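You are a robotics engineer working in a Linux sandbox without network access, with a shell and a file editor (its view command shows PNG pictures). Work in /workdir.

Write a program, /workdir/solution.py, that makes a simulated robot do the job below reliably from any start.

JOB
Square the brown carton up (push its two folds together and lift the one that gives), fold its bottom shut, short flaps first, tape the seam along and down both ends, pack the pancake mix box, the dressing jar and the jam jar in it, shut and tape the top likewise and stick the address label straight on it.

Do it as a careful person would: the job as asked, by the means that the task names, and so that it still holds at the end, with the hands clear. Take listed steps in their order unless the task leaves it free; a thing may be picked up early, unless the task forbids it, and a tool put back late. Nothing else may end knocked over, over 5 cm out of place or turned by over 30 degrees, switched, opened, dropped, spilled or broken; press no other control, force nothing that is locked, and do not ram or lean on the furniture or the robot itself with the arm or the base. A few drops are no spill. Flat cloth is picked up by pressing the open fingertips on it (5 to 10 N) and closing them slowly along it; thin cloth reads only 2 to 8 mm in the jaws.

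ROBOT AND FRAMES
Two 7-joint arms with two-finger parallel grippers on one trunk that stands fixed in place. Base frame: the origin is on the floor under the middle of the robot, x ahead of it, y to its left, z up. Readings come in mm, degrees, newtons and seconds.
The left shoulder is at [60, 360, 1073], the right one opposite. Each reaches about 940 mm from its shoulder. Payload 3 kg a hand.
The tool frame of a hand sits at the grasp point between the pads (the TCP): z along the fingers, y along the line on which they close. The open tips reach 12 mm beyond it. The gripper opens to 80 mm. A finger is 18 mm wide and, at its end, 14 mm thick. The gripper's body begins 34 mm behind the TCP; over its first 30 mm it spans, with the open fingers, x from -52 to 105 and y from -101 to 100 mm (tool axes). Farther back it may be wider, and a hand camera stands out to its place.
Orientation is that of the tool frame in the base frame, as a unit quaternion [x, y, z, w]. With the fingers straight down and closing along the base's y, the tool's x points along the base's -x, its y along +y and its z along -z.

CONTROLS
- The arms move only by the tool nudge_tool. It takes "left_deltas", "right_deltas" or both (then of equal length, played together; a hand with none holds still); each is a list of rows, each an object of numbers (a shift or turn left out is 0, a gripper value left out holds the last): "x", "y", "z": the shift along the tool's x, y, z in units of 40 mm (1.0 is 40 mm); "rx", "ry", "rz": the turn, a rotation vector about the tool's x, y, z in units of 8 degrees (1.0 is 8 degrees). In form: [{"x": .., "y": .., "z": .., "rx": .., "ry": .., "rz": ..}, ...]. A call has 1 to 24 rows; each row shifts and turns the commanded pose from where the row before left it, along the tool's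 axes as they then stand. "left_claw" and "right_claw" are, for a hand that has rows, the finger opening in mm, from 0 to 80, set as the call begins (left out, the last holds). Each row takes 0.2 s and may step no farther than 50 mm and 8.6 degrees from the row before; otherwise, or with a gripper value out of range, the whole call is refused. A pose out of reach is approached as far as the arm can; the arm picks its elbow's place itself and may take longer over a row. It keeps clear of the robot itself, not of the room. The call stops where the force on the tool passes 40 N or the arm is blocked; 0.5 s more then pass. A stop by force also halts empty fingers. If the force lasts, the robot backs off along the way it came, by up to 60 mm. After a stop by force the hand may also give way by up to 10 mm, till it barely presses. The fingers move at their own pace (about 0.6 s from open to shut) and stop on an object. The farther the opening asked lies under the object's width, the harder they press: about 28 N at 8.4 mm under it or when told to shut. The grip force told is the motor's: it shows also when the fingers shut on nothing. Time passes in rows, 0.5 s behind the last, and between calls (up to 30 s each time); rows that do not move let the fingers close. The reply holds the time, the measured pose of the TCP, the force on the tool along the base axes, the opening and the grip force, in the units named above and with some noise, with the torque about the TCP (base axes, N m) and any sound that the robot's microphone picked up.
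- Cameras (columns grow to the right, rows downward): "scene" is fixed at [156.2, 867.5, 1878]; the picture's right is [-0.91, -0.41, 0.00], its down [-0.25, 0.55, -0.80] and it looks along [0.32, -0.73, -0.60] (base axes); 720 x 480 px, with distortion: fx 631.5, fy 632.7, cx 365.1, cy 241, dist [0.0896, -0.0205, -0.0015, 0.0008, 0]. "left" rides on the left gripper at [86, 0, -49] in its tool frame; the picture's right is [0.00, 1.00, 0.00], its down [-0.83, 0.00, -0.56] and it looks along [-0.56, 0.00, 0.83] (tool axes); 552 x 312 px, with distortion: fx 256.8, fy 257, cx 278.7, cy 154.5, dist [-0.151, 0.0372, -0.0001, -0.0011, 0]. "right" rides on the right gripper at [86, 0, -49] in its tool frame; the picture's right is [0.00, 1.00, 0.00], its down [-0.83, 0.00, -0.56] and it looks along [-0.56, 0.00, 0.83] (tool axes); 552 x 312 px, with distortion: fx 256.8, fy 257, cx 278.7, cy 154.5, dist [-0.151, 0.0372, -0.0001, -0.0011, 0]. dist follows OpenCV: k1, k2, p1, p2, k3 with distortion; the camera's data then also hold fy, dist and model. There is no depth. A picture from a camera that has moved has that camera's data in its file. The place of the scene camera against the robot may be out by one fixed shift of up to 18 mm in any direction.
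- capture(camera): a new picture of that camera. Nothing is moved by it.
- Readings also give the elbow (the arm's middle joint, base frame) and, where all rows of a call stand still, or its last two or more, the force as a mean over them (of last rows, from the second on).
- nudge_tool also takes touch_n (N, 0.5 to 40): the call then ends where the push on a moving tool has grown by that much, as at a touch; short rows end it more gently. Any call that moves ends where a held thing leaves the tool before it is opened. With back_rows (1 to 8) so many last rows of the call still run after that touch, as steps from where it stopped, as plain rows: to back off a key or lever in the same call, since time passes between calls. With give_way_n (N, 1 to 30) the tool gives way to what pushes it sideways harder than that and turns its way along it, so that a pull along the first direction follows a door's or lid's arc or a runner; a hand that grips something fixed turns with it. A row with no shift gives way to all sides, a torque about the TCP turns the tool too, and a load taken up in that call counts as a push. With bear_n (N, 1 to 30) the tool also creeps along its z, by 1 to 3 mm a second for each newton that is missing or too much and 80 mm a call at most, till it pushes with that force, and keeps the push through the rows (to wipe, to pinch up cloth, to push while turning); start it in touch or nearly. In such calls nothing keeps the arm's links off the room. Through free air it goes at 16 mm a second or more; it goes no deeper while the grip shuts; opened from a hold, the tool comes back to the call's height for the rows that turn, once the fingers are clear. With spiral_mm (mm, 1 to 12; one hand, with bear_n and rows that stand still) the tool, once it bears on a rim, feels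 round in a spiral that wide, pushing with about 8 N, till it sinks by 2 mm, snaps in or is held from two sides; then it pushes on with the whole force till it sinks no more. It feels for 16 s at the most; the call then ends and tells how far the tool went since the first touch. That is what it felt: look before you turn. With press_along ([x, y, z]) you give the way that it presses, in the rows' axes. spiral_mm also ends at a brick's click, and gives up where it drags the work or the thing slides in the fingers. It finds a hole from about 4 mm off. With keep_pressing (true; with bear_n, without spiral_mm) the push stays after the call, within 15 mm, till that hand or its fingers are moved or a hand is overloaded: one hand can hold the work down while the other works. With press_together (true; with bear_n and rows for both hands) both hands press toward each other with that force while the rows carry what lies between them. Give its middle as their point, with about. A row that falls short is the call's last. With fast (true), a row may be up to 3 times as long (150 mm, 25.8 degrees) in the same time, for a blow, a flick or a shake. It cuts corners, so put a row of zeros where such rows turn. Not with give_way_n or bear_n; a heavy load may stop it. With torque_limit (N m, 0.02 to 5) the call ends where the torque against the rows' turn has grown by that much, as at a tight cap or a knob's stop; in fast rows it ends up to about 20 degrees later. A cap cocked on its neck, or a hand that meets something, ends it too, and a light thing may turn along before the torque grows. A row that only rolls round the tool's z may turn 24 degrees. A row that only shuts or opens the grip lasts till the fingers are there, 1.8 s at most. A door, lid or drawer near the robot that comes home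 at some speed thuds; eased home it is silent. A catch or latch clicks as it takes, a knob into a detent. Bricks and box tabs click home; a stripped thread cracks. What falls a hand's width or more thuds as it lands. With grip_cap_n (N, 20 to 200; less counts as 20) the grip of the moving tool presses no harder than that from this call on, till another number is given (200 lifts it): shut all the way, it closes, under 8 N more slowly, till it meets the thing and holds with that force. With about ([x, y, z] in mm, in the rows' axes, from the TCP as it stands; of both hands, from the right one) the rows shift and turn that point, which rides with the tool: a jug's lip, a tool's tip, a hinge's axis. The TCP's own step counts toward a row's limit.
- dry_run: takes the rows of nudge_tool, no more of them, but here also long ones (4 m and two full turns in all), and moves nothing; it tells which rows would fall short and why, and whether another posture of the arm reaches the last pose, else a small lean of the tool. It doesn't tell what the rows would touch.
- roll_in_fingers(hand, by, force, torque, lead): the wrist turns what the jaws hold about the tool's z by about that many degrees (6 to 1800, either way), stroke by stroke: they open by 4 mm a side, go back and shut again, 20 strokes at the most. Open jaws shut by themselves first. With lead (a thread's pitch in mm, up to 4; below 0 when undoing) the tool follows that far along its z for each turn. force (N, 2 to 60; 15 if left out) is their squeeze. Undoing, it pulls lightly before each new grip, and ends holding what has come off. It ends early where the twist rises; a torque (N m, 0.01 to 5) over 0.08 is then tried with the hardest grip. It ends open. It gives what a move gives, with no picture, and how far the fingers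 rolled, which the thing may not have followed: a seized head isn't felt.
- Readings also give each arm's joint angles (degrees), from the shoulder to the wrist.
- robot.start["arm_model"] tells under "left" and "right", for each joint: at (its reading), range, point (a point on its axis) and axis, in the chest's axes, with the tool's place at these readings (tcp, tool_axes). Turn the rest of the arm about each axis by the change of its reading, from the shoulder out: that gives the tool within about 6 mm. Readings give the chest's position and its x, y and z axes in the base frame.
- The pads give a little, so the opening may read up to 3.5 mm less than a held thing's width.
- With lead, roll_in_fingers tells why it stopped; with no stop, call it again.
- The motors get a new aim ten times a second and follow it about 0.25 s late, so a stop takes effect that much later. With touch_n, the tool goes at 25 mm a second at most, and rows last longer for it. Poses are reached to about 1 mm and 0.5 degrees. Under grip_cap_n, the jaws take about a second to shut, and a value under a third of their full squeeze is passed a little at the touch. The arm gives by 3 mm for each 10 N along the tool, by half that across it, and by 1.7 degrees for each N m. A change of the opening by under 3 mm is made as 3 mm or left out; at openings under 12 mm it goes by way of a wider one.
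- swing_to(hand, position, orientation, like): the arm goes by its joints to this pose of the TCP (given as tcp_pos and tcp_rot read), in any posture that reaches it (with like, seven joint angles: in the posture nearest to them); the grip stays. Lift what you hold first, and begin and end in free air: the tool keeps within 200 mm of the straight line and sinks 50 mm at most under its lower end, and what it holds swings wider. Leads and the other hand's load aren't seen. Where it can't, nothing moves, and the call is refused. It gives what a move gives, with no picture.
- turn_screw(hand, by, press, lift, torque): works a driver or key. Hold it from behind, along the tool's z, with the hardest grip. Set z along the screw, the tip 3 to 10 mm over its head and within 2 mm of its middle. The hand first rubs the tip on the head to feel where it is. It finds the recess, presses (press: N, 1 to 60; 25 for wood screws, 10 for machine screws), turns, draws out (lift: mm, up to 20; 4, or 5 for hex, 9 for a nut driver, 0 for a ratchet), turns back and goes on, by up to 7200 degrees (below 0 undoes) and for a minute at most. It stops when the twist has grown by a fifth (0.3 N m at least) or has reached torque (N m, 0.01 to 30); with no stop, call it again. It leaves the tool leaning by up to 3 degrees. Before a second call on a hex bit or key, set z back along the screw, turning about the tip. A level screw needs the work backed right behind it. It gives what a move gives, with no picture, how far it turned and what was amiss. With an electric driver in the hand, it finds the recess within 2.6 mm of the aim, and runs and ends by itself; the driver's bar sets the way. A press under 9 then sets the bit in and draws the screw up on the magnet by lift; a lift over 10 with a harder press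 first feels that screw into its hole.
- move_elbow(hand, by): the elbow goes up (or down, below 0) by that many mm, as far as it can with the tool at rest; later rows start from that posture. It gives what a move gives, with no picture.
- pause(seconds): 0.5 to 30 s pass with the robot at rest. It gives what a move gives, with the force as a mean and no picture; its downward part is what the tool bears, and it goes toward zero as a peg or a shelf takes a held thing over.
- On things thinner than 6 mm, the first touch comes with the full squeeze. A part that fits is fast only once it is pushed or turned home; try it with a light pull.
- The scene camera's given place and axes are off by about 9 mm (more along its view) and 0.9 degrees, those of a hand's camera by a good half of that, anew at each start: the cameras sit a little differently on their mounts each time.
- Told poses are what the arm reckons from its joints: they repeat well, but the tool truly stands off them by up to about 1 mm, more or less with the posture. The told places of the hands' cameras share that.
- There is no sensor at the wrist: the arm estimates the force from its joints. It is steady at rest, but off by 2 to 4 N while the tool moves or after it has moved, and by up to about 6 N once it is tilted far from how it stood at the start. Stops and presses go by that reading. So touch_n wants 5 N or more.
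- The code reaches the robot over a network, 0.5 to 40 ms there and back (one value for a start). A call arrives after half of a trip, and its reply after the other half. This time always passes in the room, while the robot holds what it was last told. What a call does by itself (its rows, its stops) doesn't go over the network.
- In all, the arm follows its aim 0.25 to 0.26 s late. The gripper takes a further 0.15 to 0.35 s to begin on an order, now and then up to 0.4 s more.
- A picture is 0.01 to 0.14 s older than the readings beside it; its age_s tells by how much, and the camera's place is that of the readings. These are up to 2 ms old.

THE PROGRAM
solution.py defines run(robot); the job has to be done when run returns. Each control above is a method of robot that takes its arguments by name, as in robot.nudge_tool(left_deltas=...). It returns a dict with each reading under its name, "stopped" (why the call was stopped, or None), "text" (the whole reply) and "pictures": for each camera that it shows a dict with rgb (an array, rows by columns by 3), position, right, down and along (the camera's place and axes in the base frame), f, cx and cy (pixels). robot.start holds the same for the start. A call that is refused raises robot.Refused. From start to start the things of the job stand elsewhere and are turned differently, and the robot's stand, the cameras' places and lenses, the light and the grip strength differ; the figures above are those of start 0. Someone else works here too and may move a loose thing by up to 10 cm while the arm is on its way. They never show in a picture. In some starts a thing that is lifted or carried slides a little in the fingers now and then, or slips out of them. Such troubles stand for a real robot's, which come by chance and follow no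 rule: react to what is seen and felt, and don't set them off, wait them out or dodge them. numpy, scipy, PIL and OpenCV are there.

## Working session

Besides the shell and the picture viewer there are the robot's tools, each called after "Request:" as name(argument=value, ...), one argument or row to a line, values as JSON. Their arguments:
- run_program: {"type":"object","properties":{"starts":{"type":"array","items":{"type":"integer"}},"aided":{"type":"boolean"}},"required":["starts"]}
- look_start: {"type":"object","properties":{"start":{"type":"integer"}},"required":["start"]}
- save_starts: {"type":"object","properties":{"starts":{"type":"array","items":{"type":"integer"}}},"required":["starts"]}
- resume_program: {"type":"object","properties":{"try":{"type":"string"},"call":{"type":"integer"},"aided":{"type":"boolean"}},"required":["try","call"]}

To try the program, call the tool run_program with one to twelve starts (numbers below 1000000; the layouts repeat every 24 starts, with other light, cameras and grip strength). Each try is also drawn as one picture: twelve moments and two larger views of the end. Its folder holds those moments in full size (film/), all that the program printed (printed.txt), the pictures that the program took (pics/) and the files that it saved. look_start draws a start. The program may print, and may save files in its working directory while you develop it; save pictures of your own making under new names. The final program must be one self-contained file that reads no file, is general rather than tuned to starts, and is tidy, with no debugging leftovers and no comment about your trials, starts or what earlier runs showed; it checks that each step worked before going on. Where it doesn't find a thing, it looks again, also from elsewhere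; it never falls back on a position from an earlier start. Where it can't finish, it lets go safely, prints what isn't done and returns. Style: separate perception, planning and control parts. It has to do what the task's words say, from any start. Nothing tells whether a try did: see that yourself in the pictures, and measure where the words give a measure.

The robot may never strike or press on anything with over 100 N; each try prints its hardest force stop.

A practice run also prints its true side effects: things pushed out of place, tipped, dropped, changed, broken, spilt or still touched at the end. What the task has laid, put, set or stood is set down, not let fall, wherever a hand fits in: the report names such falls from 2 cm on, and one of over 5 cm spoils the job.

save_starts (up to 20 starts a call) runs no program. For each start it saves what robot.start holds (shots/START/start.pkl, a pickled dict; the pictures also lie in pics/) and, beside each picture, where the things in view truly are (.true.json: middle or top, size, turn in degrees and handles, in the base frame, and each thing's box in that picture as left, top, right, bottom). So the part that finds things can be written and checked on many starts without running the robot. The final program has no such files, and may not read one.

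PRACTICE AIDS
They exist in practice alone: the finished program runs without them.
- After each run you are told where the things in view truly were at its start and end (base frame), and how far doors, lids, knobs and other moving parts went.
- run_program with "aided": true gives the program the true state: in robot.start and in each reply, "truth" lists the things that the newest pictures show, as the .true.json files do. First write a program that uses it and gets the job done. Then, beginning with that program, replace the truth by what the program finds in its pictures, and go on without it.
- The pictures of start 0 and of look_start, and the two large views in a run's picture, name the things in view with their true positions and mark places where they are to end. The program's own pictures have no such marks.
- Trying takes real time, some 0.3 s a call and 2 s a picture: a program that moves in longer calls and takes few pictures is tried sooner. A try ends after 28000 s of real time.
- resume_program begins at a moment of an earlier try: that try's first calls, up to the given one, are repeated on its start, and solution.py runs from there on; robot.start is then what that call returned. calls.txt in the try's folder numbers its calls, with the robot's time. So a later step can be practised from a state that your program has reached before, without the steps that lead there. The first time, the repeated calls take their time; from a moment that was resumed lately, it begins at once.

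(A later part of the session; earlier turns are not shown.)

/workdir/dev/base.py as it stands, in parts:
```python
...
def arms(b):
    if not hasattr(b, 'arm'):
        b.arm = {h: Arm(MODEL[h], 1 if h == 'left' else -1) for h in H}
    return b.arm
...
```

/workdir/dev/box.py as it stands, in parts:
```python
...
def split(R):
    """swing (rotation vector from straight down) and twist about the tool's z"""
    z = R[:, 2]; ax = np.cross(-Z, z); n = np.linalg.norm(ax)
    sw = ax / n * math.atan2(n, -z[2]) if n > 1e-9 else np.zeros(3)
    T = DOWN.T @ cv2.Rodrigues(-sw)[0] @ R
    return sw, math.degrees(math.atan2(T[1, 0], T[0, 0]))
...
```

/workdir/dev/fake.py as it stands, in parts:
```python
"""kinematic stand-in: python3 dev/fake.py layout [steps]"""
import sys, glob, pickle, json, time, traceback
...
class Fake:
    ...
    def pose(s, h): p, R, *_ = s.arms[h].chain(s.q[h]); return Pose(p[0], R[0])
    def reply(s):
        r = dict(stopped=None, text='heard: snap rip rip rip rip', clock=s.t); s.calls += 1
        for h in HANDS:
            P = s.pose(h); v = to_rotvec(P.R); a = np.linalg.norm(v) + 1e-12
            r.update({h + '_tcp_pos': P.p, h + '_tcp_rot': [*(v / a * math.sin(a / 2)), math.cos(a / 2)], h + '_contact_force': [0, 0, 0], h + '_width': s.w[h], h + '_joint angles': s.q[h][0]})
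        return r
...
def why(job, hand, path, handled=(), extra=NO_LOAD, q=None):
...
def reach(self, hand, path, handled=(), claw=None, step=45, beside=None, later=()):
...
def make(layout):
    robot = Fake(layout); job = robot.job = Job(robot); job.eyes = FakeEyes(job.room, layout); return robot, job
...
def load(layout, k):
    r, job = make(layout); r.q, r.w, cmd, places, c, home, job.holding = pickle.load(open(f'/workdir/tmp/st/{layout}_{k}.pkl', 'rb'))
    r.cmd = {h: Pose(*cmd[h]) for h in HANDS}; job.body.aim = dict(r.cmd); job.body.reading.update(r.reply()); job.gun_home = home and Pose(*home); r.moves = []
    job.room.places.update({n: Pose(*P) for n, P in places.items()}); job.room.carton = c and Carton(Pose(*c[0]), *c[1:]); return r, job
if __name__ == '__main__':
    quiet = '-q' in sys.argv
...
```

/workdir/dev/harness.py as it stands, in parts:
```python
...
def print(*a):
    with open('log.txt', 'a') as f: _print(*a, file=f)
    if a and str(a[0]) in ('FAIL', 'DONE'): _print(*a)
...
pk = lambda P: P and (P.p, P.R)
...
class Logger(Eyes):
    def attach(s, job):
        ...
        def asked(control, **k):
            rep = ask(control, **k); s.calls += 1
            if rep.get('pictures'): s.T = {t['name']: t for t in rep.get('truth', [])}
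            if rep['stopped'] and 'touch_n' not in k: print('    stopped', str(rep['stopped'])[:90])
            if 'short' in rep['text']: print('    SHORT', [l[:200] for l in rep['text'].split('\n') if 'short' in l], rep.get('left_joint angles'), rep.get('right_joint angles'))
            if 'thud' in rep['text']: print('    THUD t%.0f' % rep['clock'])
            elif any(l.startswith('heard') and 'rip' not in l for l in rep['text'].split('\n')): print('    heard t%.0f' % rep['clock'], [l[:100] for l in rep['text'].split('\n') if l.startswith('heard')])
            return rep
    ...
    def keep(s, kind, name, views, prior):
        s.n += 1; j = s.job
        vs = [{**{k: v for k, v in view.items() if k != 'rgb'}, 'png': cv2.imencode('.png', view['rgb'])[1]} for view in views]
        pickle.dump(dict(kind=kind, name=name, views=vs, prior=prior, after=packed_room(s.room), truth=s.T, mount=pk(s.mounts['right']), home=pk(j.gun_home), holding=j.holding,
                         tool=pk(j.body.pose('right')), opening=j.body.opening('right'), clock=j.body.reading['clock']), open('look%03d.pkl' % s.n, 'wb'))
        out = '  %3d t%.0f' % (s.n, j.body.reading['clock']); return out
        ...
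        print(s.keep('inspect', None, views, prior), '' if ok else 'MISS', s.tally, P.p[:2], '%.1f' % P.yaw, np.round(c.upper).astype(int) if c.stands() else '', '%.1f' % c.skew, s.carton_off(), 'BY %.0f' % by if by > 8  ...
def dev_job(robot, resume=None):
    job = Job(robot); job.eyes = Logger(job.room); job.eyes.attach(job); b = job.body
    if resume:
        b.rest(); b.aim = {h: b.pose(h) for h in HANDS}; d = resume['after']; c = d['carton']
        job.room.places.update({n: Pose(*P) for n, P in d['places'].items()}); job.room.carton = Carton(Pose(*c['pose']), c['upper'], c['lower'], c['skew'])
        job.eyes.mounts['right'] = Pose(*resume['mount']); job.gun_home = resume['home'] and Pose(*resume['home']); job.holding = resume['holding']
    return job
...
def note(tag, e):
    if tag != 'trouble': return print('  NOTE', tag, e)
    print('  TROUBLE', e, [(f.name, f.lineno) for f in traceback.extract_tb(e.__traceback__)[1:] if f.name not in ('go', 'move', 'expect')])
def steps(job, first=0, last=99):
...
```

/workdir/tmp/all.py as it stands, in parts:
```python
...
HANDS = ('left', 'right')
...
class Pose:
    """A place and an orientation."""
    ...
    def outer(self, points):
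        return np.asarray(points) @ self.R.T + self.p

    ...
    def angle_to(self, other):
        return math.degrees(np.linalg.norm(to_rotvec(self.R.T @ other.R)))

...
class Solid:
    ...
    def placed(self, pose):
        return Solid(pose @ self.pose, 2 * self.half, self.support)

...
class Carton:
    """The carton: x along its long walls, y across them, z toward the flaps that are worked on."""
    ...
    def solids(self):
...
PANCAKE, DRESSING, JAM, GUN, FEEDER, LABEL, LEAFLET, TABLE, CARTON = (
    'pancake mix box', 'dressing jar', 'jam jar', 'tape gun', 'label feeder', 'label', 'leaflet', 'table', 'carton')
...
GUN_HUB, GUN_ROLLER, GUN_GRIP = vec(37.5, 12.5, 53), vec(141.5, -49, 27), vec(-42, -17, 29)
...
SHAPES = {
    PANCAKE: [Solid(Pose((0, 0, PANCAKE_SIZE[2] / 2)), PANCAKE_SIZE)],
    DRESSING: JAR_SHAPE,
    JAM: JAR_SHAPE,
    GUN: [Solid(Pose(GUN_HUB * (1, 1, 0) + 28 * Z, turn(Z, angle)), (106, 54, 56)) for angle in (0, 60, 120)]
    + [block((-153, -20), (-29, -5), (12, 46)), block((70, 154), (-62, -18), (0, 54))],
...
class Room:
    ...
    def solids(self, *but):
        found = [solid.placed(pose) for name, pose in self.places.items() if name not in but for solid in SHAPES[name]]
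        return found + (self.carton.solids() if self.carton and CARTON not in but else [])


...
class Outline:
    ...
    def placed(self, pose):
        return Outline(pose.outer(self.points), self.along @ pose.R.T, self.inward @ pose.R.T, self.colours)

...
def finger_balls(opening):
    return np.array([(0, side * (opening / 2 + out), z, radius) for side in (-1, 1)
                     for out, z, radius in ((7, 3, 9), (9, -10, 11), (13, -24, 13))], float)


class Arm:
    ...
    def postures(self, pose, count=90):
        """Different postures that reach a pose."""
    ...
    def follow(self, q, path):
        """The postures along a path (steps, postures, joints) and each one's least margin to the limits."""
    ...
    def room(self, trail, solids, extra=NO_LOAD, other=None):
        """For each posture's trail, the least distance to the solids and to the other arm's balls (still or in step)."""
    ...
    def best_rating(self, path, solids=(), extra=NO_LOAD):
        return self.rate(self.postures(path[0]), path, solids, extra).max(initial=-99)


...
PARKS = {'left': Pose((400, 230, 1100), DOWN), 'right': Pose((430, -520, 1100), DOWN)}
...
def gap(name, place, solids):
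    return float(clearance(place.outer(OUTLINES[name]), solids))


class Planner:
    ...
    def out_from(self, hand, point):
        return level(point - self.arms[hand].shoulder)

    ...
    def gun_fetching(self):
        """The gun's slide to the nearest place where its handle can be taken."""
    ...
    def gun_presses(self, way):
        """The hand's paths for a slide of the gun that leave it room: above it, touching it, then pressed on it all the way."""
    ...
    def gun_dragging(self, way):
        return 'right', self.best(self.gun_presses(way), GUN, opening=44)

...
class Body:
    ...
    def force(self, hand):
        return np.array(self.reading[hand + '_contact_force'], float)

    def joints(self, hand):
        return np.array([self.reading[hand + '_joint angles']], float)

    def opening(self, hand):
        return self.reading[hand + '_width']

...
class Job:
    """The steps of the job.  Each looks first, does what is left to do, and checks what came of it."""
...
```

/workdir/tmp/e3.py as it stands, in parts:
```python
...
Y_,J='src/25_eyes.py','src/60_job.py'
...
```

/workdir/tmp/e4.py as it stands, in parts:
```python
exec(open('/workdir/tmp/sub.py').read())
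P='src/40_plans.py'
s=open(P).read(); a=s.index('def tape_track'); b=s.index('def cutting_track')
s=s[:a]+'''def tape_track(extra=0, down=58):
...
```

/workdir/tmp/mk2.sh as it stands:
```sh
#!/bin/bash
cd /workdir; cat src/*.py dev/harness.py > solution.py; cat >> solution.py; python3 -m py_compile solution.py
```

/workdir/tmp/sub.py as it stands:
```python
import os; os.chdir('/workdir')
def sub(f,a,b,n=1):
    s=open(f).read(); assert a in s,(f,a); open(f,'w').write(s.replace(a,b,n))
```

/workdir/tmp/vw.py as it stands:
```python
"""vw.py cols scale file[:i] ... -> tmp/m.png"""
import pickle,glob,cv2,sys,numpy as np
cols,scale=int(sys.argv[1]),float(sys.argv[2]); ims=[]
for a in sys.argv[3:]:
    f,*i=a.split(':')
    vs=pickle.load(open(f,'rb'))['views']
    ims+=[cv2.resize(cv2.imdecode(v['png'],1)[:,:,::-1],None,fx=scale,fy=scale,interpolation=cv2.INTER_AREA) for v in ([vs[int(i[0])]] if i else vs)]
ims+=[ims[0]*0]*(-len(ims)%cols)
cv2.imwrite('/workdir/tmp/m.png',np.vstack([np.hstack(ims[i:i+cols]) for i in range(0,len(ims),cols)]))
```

View /workdir/runs/078_start3/film.png

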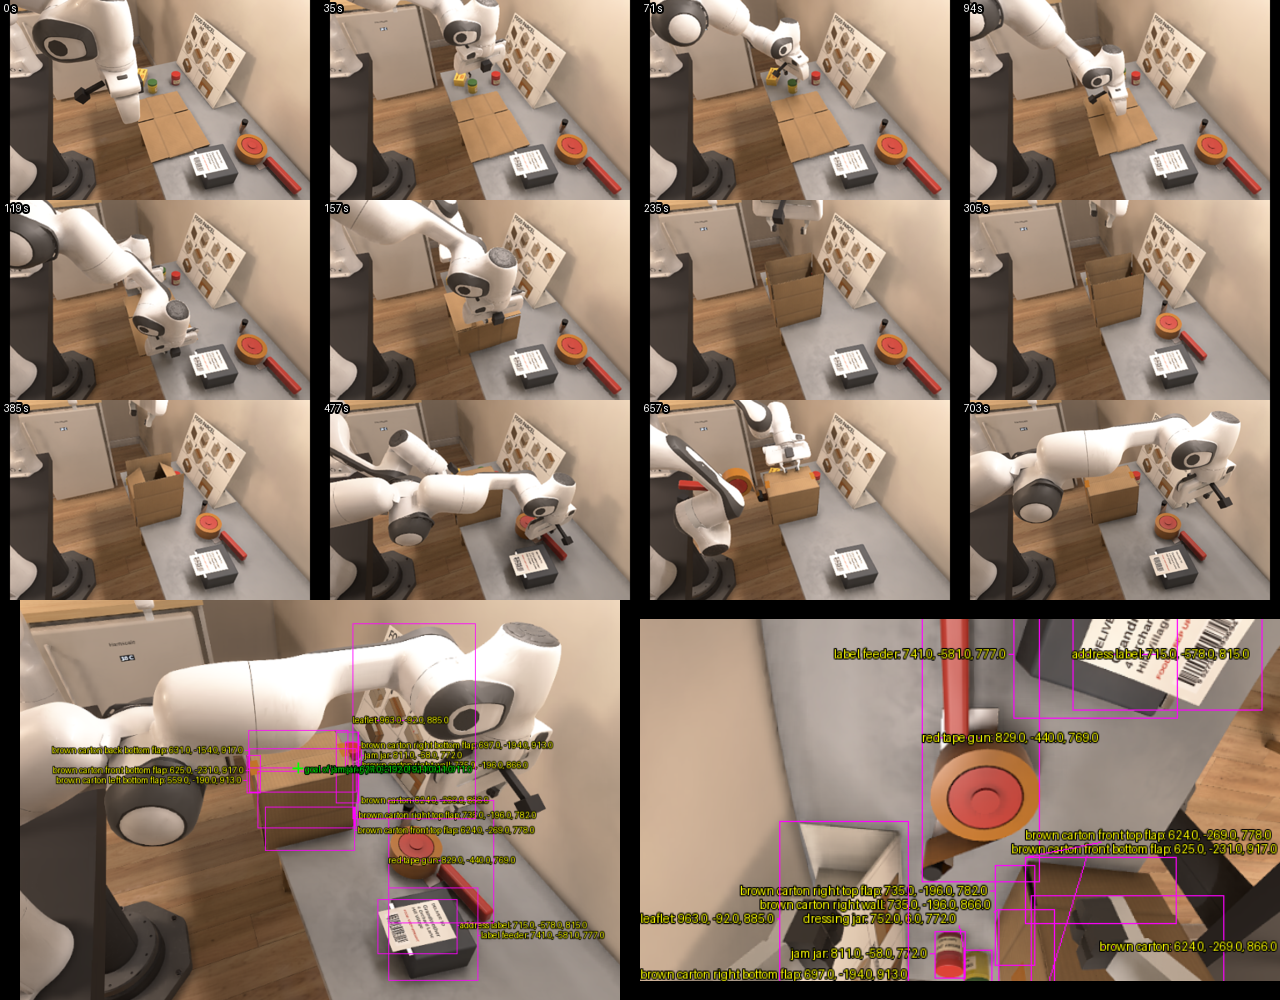

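```bash
cd /workdir && cat > tmp/e1.py <<'E'
exec(open('/workdir/tmp/sub.py').read())
H='dev/harness.py'
sub(H,"tool=pk(j.body.pose('right')),","tool=pk(j.body.pose('right')), q={h: j.body.joints(h) for h in HANDS}, w={h: j.body.opening(h) for h in HANDS},")
sub(H,"print('    stopped', str(rep['stopped'])[:90])","print('    stopped', str(rep['stopped'])[:90], 'call', s.calls, *[(h[0], b.pose(h).p, b.force(h), b.opening(h), b.joints(h)[0].round()) for h in HANDS if h + '_deltas' in k or k.get('hand') == h])")
sub(H,"""    print('  TROUBLE', e,""","""    J = JOBS[-1]; print(J.eyes.keep('trouble', str(e), [], None), 'state', *[J.body.joints(h)[0].round() for h in HANDS])
    print('  TROUBLE', e,""")
sub(H,"job = Job(robot); job.eyes","job = Job(robot); JOBS.append(job); job.eyes")
sub(H,"def dev_job(","JOBS = []\ndef dev_job(")
F='dev/fake.py'
sub(F,"if __name__ == '__main__':","""def from_look(run, n, q=None, key='after'):
    d = pickle.load(open(glob.glob(f'/workdir/runs/{run}/look{n:03d}.pkl')[0], 'rb')); r, job = make(int(run.split('start')[1]) % 24); s = d[key]; c = s['carton']; r.moves = []
    job.room.places.update({n: Pose(*P) for n, P in s['places'].items()}); job.room.carton = Carton(Pose(*c['pose']), c['upper'], c['lower'], c['skew'])
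    job.gun_home = d['home'] and Pose(*d['home']); job.holding = d['holding']
    if 'q' in d: r.q, r.w = dict(d['q']), dict(d['w'])
    else:
        for h, P in (('left', PARKS['left']), ('right', Pose(*d['tool']))):
            Q = r.arms[h].postures(P); r.q[h] = Q[[np.abs(Q[:, [2, 4]]).sum(axis=1).argmin()]]
    r.q.update({h: np.array([v], float) for h, v in (q or {}).items()}); sync(r, job); return r, job
def sync(r, job): r.cmd = {h: r.pose(h) for h in HANDS}; job.body.aim = dict(r.cmd); job.body.reading.update(r.reply())
if __name__ == '__main__':""")
E
python3 tmp/e1.py; cat > tmp/t1.py <<'E'
import sys; sys.argv+=['-v']
src=open('/workdir/dev/fake.py').read().split("if __name__")[0]; exec(src)
for run,n in (('078_start5',12),('078_start20',63),('078_start18',14)):
    r,job=from_look(run,n); pl=job.planner; P=job.room.places; G=P[GUN]
    print(run,'gun',G.p,G.yaw,'hub r',np.linalg.norm(pl.out_from('right',G.outer(GUN_HUB))),'feeder',P[FEEDER].p,round(P[FEEDER].yaw),'leaf',P[LEAFLET].p,round(P[LEAFLET].yaw),'table',P[TABLE].p,P[TABLE].yaw)
    t=time.time(); way=pl.gun_fetching(); print(' goal',way[-1].p,way[-1].yaw,time.time()-t)
    for path in pl.gun_presses(way):
        print('  rating',pl.arms['right'].best_rating(path,job.room.solids(GUN),finger_balls(44)), path[0].x); why(job,'right',path,(GUN,),finger_balls(44))
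E
OMP_NUM_THREADS=1 python3 tmp/t1.py 2>&1 | cut -c1-200 | awk '/^   q/{if(c++>0)next} !/^   q/{c=0} {print}'
```

```text
078_start5 gun [ 951. -592.  740.] 88.14995097318815 hub r 901.2456563713303 feeder [ 673. -573.  740.] -4 leaf [ 948. -184.  740.] -4 table [ 793. -330.  740.] 0.05478317487043583
 goal [ 816. -478.  740.] 108.14995097318811 7.847334623336792
  rating -86.42201467094266 [-0.  1. -1.]
   q [  9.  79. -43.  44.  16.  39.  49.] arm 419 margin -86 j4 at 13/14 ['label feeder 5 step 9 ball 29', 'carton -4 step 13 ball 1']
078_start20 gun [ 937. -549.  740.] 86.30354874006062 hub r 879.7979370951284 feeder [ 753. -598.  740.] -29 leaf [1091. -108.  740.] -8 table [ 792. -328.  740.] 0.05837609921573286
 goal [ 819. -403.  740.] 96.30354874006058 0.9913179874420166
  rating -1.5026881262156675 [1. 0. 0.]
   q [  7.  76. -47.  46.  77.  59. 111.] arm 305 margin 7 j4 at 3/14 ['carton -5 step 13 ball 6']
078_start18 gun [ 948. -606.  740.] 83.978441437289 hub r 903.9579007471812 feeder [ 662. -578.  740.] -7 leaf [ 936. -146.  740.] 8 table [ 791. -329.  740.] 0.11770739836465416
 goal [ 813. -445.  740.] 103.97844143728898 2.37416672706604
  rating 10.36567168218608 [-1.  0. -1.]
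   q [ -5.  67. -14.  56. -11.  21.  36.] arm 382 margin 17 j4 at 3/14 ['label feeder 5 step 9 ball 6', 'carton 13 step 13 ball 1']
```

```bash
cd /workdir && cat > tmp/t1.py <<'E'
src=open('/workdir/dev/fake.py').read().split("if __name__")[0]; exec(src)
for run,n in (('078_start10',16),('078_start10',74),('078_start15',74)):
    r,job=from_look(run,n); pl=job.planner; P=job.room.places; G=P[GUN]; arm=pl.arms['right']
    print(run,'gun',G.p,G.yaw,'hub r',np.linalg.norm(pl.out_from('right',G.outer(GUN_HUB))),'feeder',P[FEEDER].p,round(P[FEEDER].yaw),'leaf',P[LEAFLET].p,round(P[LEAFLET].yaw))
    way=pl.gun_fetching(); print(' goal',way[-1].p,way[-1].yaw); _,path=pl.gun_dragging(way)
    d=pickle.load(open(f'runs/{run}/look{n+1:03d}.pkl','rb')); T=Pose(*d['tool']); print(' hand',path[0].p,T.p,path[0].angle_to(T),'x',path[0].x*100,'z',path[0].z*100)
    job.mover.reach('right',path,(GUN,),44); why(job,'right',path,(GUN,),finger_balls(44),r.q['right'])
    tr=arm.follow(r.q['right'],path)[0][:,0]; print(tr[::3])
    print(' gun gaps',[{k[:4]:round(gap(GUN,w,[s.placed(p) for s in SHAPES[k]])) for k,p in P.items() if k in (FEEDER,LEAFLET)} for w in way[::2]], [round(gap(GUN,w,job.room.carton.solids())) for w in way[::2]])
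E
OMP_NUM_THREADS=1 python3 tmp/t1.py 2>&1 | cut -c1-260; grep -E " (1[3-7]|7[3-5]) t" runs/078_start10/log.txt | cut -c1-100;  grep -E " (3[3-9]|4[0-2]) t" runs/078_start15/log.txt | cut -c1-100; python3 tmp/vw.py 3 0.9 runs/078_start10/look017.pkl runs/078_start10/look076.pkl runs/078_start15/look076.pkl
```

```text
078_start10 gun [ 860. -452.  740.] 118.19712231176189 hub r 774.3316682302112 feeder [ 686. -634.  740.] 21 leaf [ 962. -100.  740.] 3
 goal [ 796. -464.  740.] 118.19712231176189
 hand [ 818. -424.  870.] [ 817. -422.  871.] 0.28642498063120975 x [-97.   8. -21.] z [ 21.  -2. -98.]
   q [-37.  56.  43.  81. -47.  48.  23.] arm 515 margin 36 j2 at 3/14 []
[[-37.  56.  43.  81. -47.  48.  23.]
 [-34.  63.  39.  79. -50.  43.  25.]
 [-37.  59.  39.  86. -51.  40.  27.]
 [-40.  56.  39.  93. -52.  37.  29.]
 [-43.  51.  41.  98. -51.  37.  29.]]
 gun gaps [{'leaf': 38, 'labe': 118}, {'leaf': 53, 'labe': 108}, {'leaf': 69, 'labe': 96}, {'leaf': 85, 'labe': 86}, {'leaf': 101, 'labe': 75}] [59, 45, 34, 25, 22]
078_start10 gun [ 850. -464.  740.] 118.025084806467 hub r 765.2058425442243 feeder [ 686. -634.  740.] 21 leaf [ 962. -100.  740.] 3
 goal [ 798. -464.  740.] 118.025084806467
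 hand [ 808. -435.  870.] [ 805. -433.  870.] 0.20424232330032255 x [-97.  10. -21.] z [ 21.  -2. -98.]
   q [-8. 44.  3. 87. -3. 37.  2.] arm 448 margin 48 j2 at 3/14 []
[[ -8.  44.   3.  87.  -3.  37.   2.]
 [ -8.  51.   3.  85.  -4.  32.   2.]
 [ -8.  48.   3.  91.  -4.  29.   2.]
 [ -9.  45.   3.  97.  -4.  26.   2.]
 [ -9.  41.   3. 101.  -4.  26.   2.]]
 gun gaps [{'leaf': 54, 'labe': 103}, {'leaf': 64, 'labe': 97}, {'leaf': 75, 'labe': 89}, {'leaf': 87, 'labe': 83}, {'leaf': 99, 'labe': 76}] [41, 32, 26, 20, 14]
078_start15 gun [ 926. -554.  740.] 84.95525468954088 hub r 870.9395622221391 feeder [ 719. -651.  740.] -16 leaf [ 968. -156.  740.] 5
 goal [ 814. -446.  740.] 84.95525468954088
 hand [ 899. -513.  871.] [ 901. -511.  871.] 0.6937342420452073 x [-76.  45. -47.] z [ 40. -24. -88.]
   q [-28.  66.  33.  59. -57.  42.  48.] arm 493 margin 23 j4 at 3/14 []
[[-28.  66.  33.  59. -57.  42.  48.]
 [-26.  74.  31.  53. -58.  38.  49.]
 [-33.  58.  26.  83. -66.  27.  64.]
 [-30.  52.  24.  92. -71.  26.  75.]
 [-27.  48.  26.  96. -70.  29.  78.]]
 gun gaps [{'leaf': 34, 'labe': 100}, {'leaf': 30, 'labe': 61}, {'leaf': 35, 'labe': 30}, {'leaf': 18, 'labe': 23}, {'leaf': 18, 'labe': 17}] [259, 227, 187, 150, 106]
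   13 t253 r   tape 65/86 [ 874.9 -475.2] 102 err(1.9 -0.2 -0.2)  
   14 t260 r   tape 81/86 [ 875.2 -475.6] 102 err(2.2 -0.6 -0.4)  
   15 t278 r   tape 77/86 [ 859.3 -452.2] 118 err(0.3 -0.2 -0.9) BY 50 
   16 t283 r   tape 63/86 [ 860.2 -452.2] 118 err(1.2 -0.2 -0.8)  
   17 t290 r   tape 57/86 [ 858.6 -452.4] 118 err(-0.4 -0.4 -0.8)  
   73 t1203 r   tape 71/86 [ 849.5 -463.7] 118 err(0.5 -0.7 -0.1) BY 42 
   74 t1207 r   tape 60/86 [ 849.9 -463.9] 118 err(0.9 -0.9 0.0)  
   75 t1213 r   tape 85/86 [ 851.8 -463.4] 118 err(2.8 -0.4 -0.1)  
   33 t667 r   tape 86/86 [ 938.3 -545.1] 100 err(1.3 -2.1 -0.6) BY 27 
   34 t674 r   tape 86/86 [ 937.7 -545.3] 100 err(0.7 -2.3 -0.6)  
   35 t682 r   tape 84/86 [ 938.7 -544.3] 101 err(1.7 -1.3 -0.4)  
   36 t699 r   tape 86/86 [ 929.6 -550.5] 91 err(0.6 -2.5 0.1) BY 16 
   37 t707 r   tape 86/86 [ 929.8 -550.4] 91 err(0.8 -2.4 0.1)  
   38 t714 r   tape 86/86 [ 930.  -549.4] 91 err(1.0 -1.4 0.4)  
   39 t730 r   tape 86/86 [ 927.5 -552.8] 88 err(0.5 -2.8 -0.5) BY 14 
   40 t737 r   tape 86/86 [ 927.6 -552.5] 88 err(0.6 -2.5 -0.5)  
   41 t743 r   tape 83/86 [ 928.7 -551.8] 88 err(1.7 -1.8 -0.1)  
   42 t767 r   tape 85/86 [ 925.9 -553.8] 85 err(0.9 -2.8 -0.1) BY 12 
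```

View /workdir/tmp/m.png

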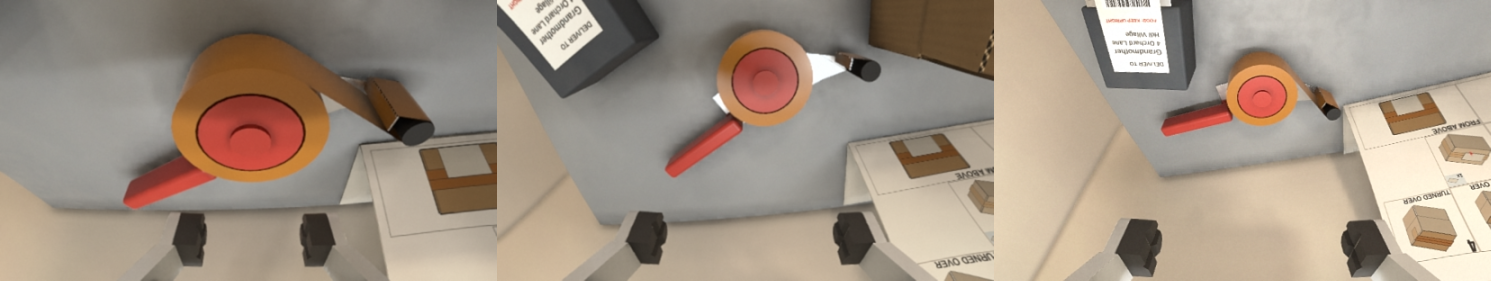

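```bash
cd /workdir; wc -l src/*.py dev/*.py
```

```text
   197 src/10_geometry.py
   109 src/15_things.py
   224 src/20_pictures.py
   252 src/25_eyes.py
   219 src/30_arms.py
   311 src/40_plans.py
   283 src/45_choices.py
   169 src/50_body.py
   611 src/60_job.py
   186 dev/base.py
    92 dev/box.py
    20 dev/cam.py
    46 dev/dims.py
   144 dev/fake.py
    84 dev/harness.py
    48 dev/kin.py
    13 dev/plot.py
    62 dev/see.py
  3070 total
```

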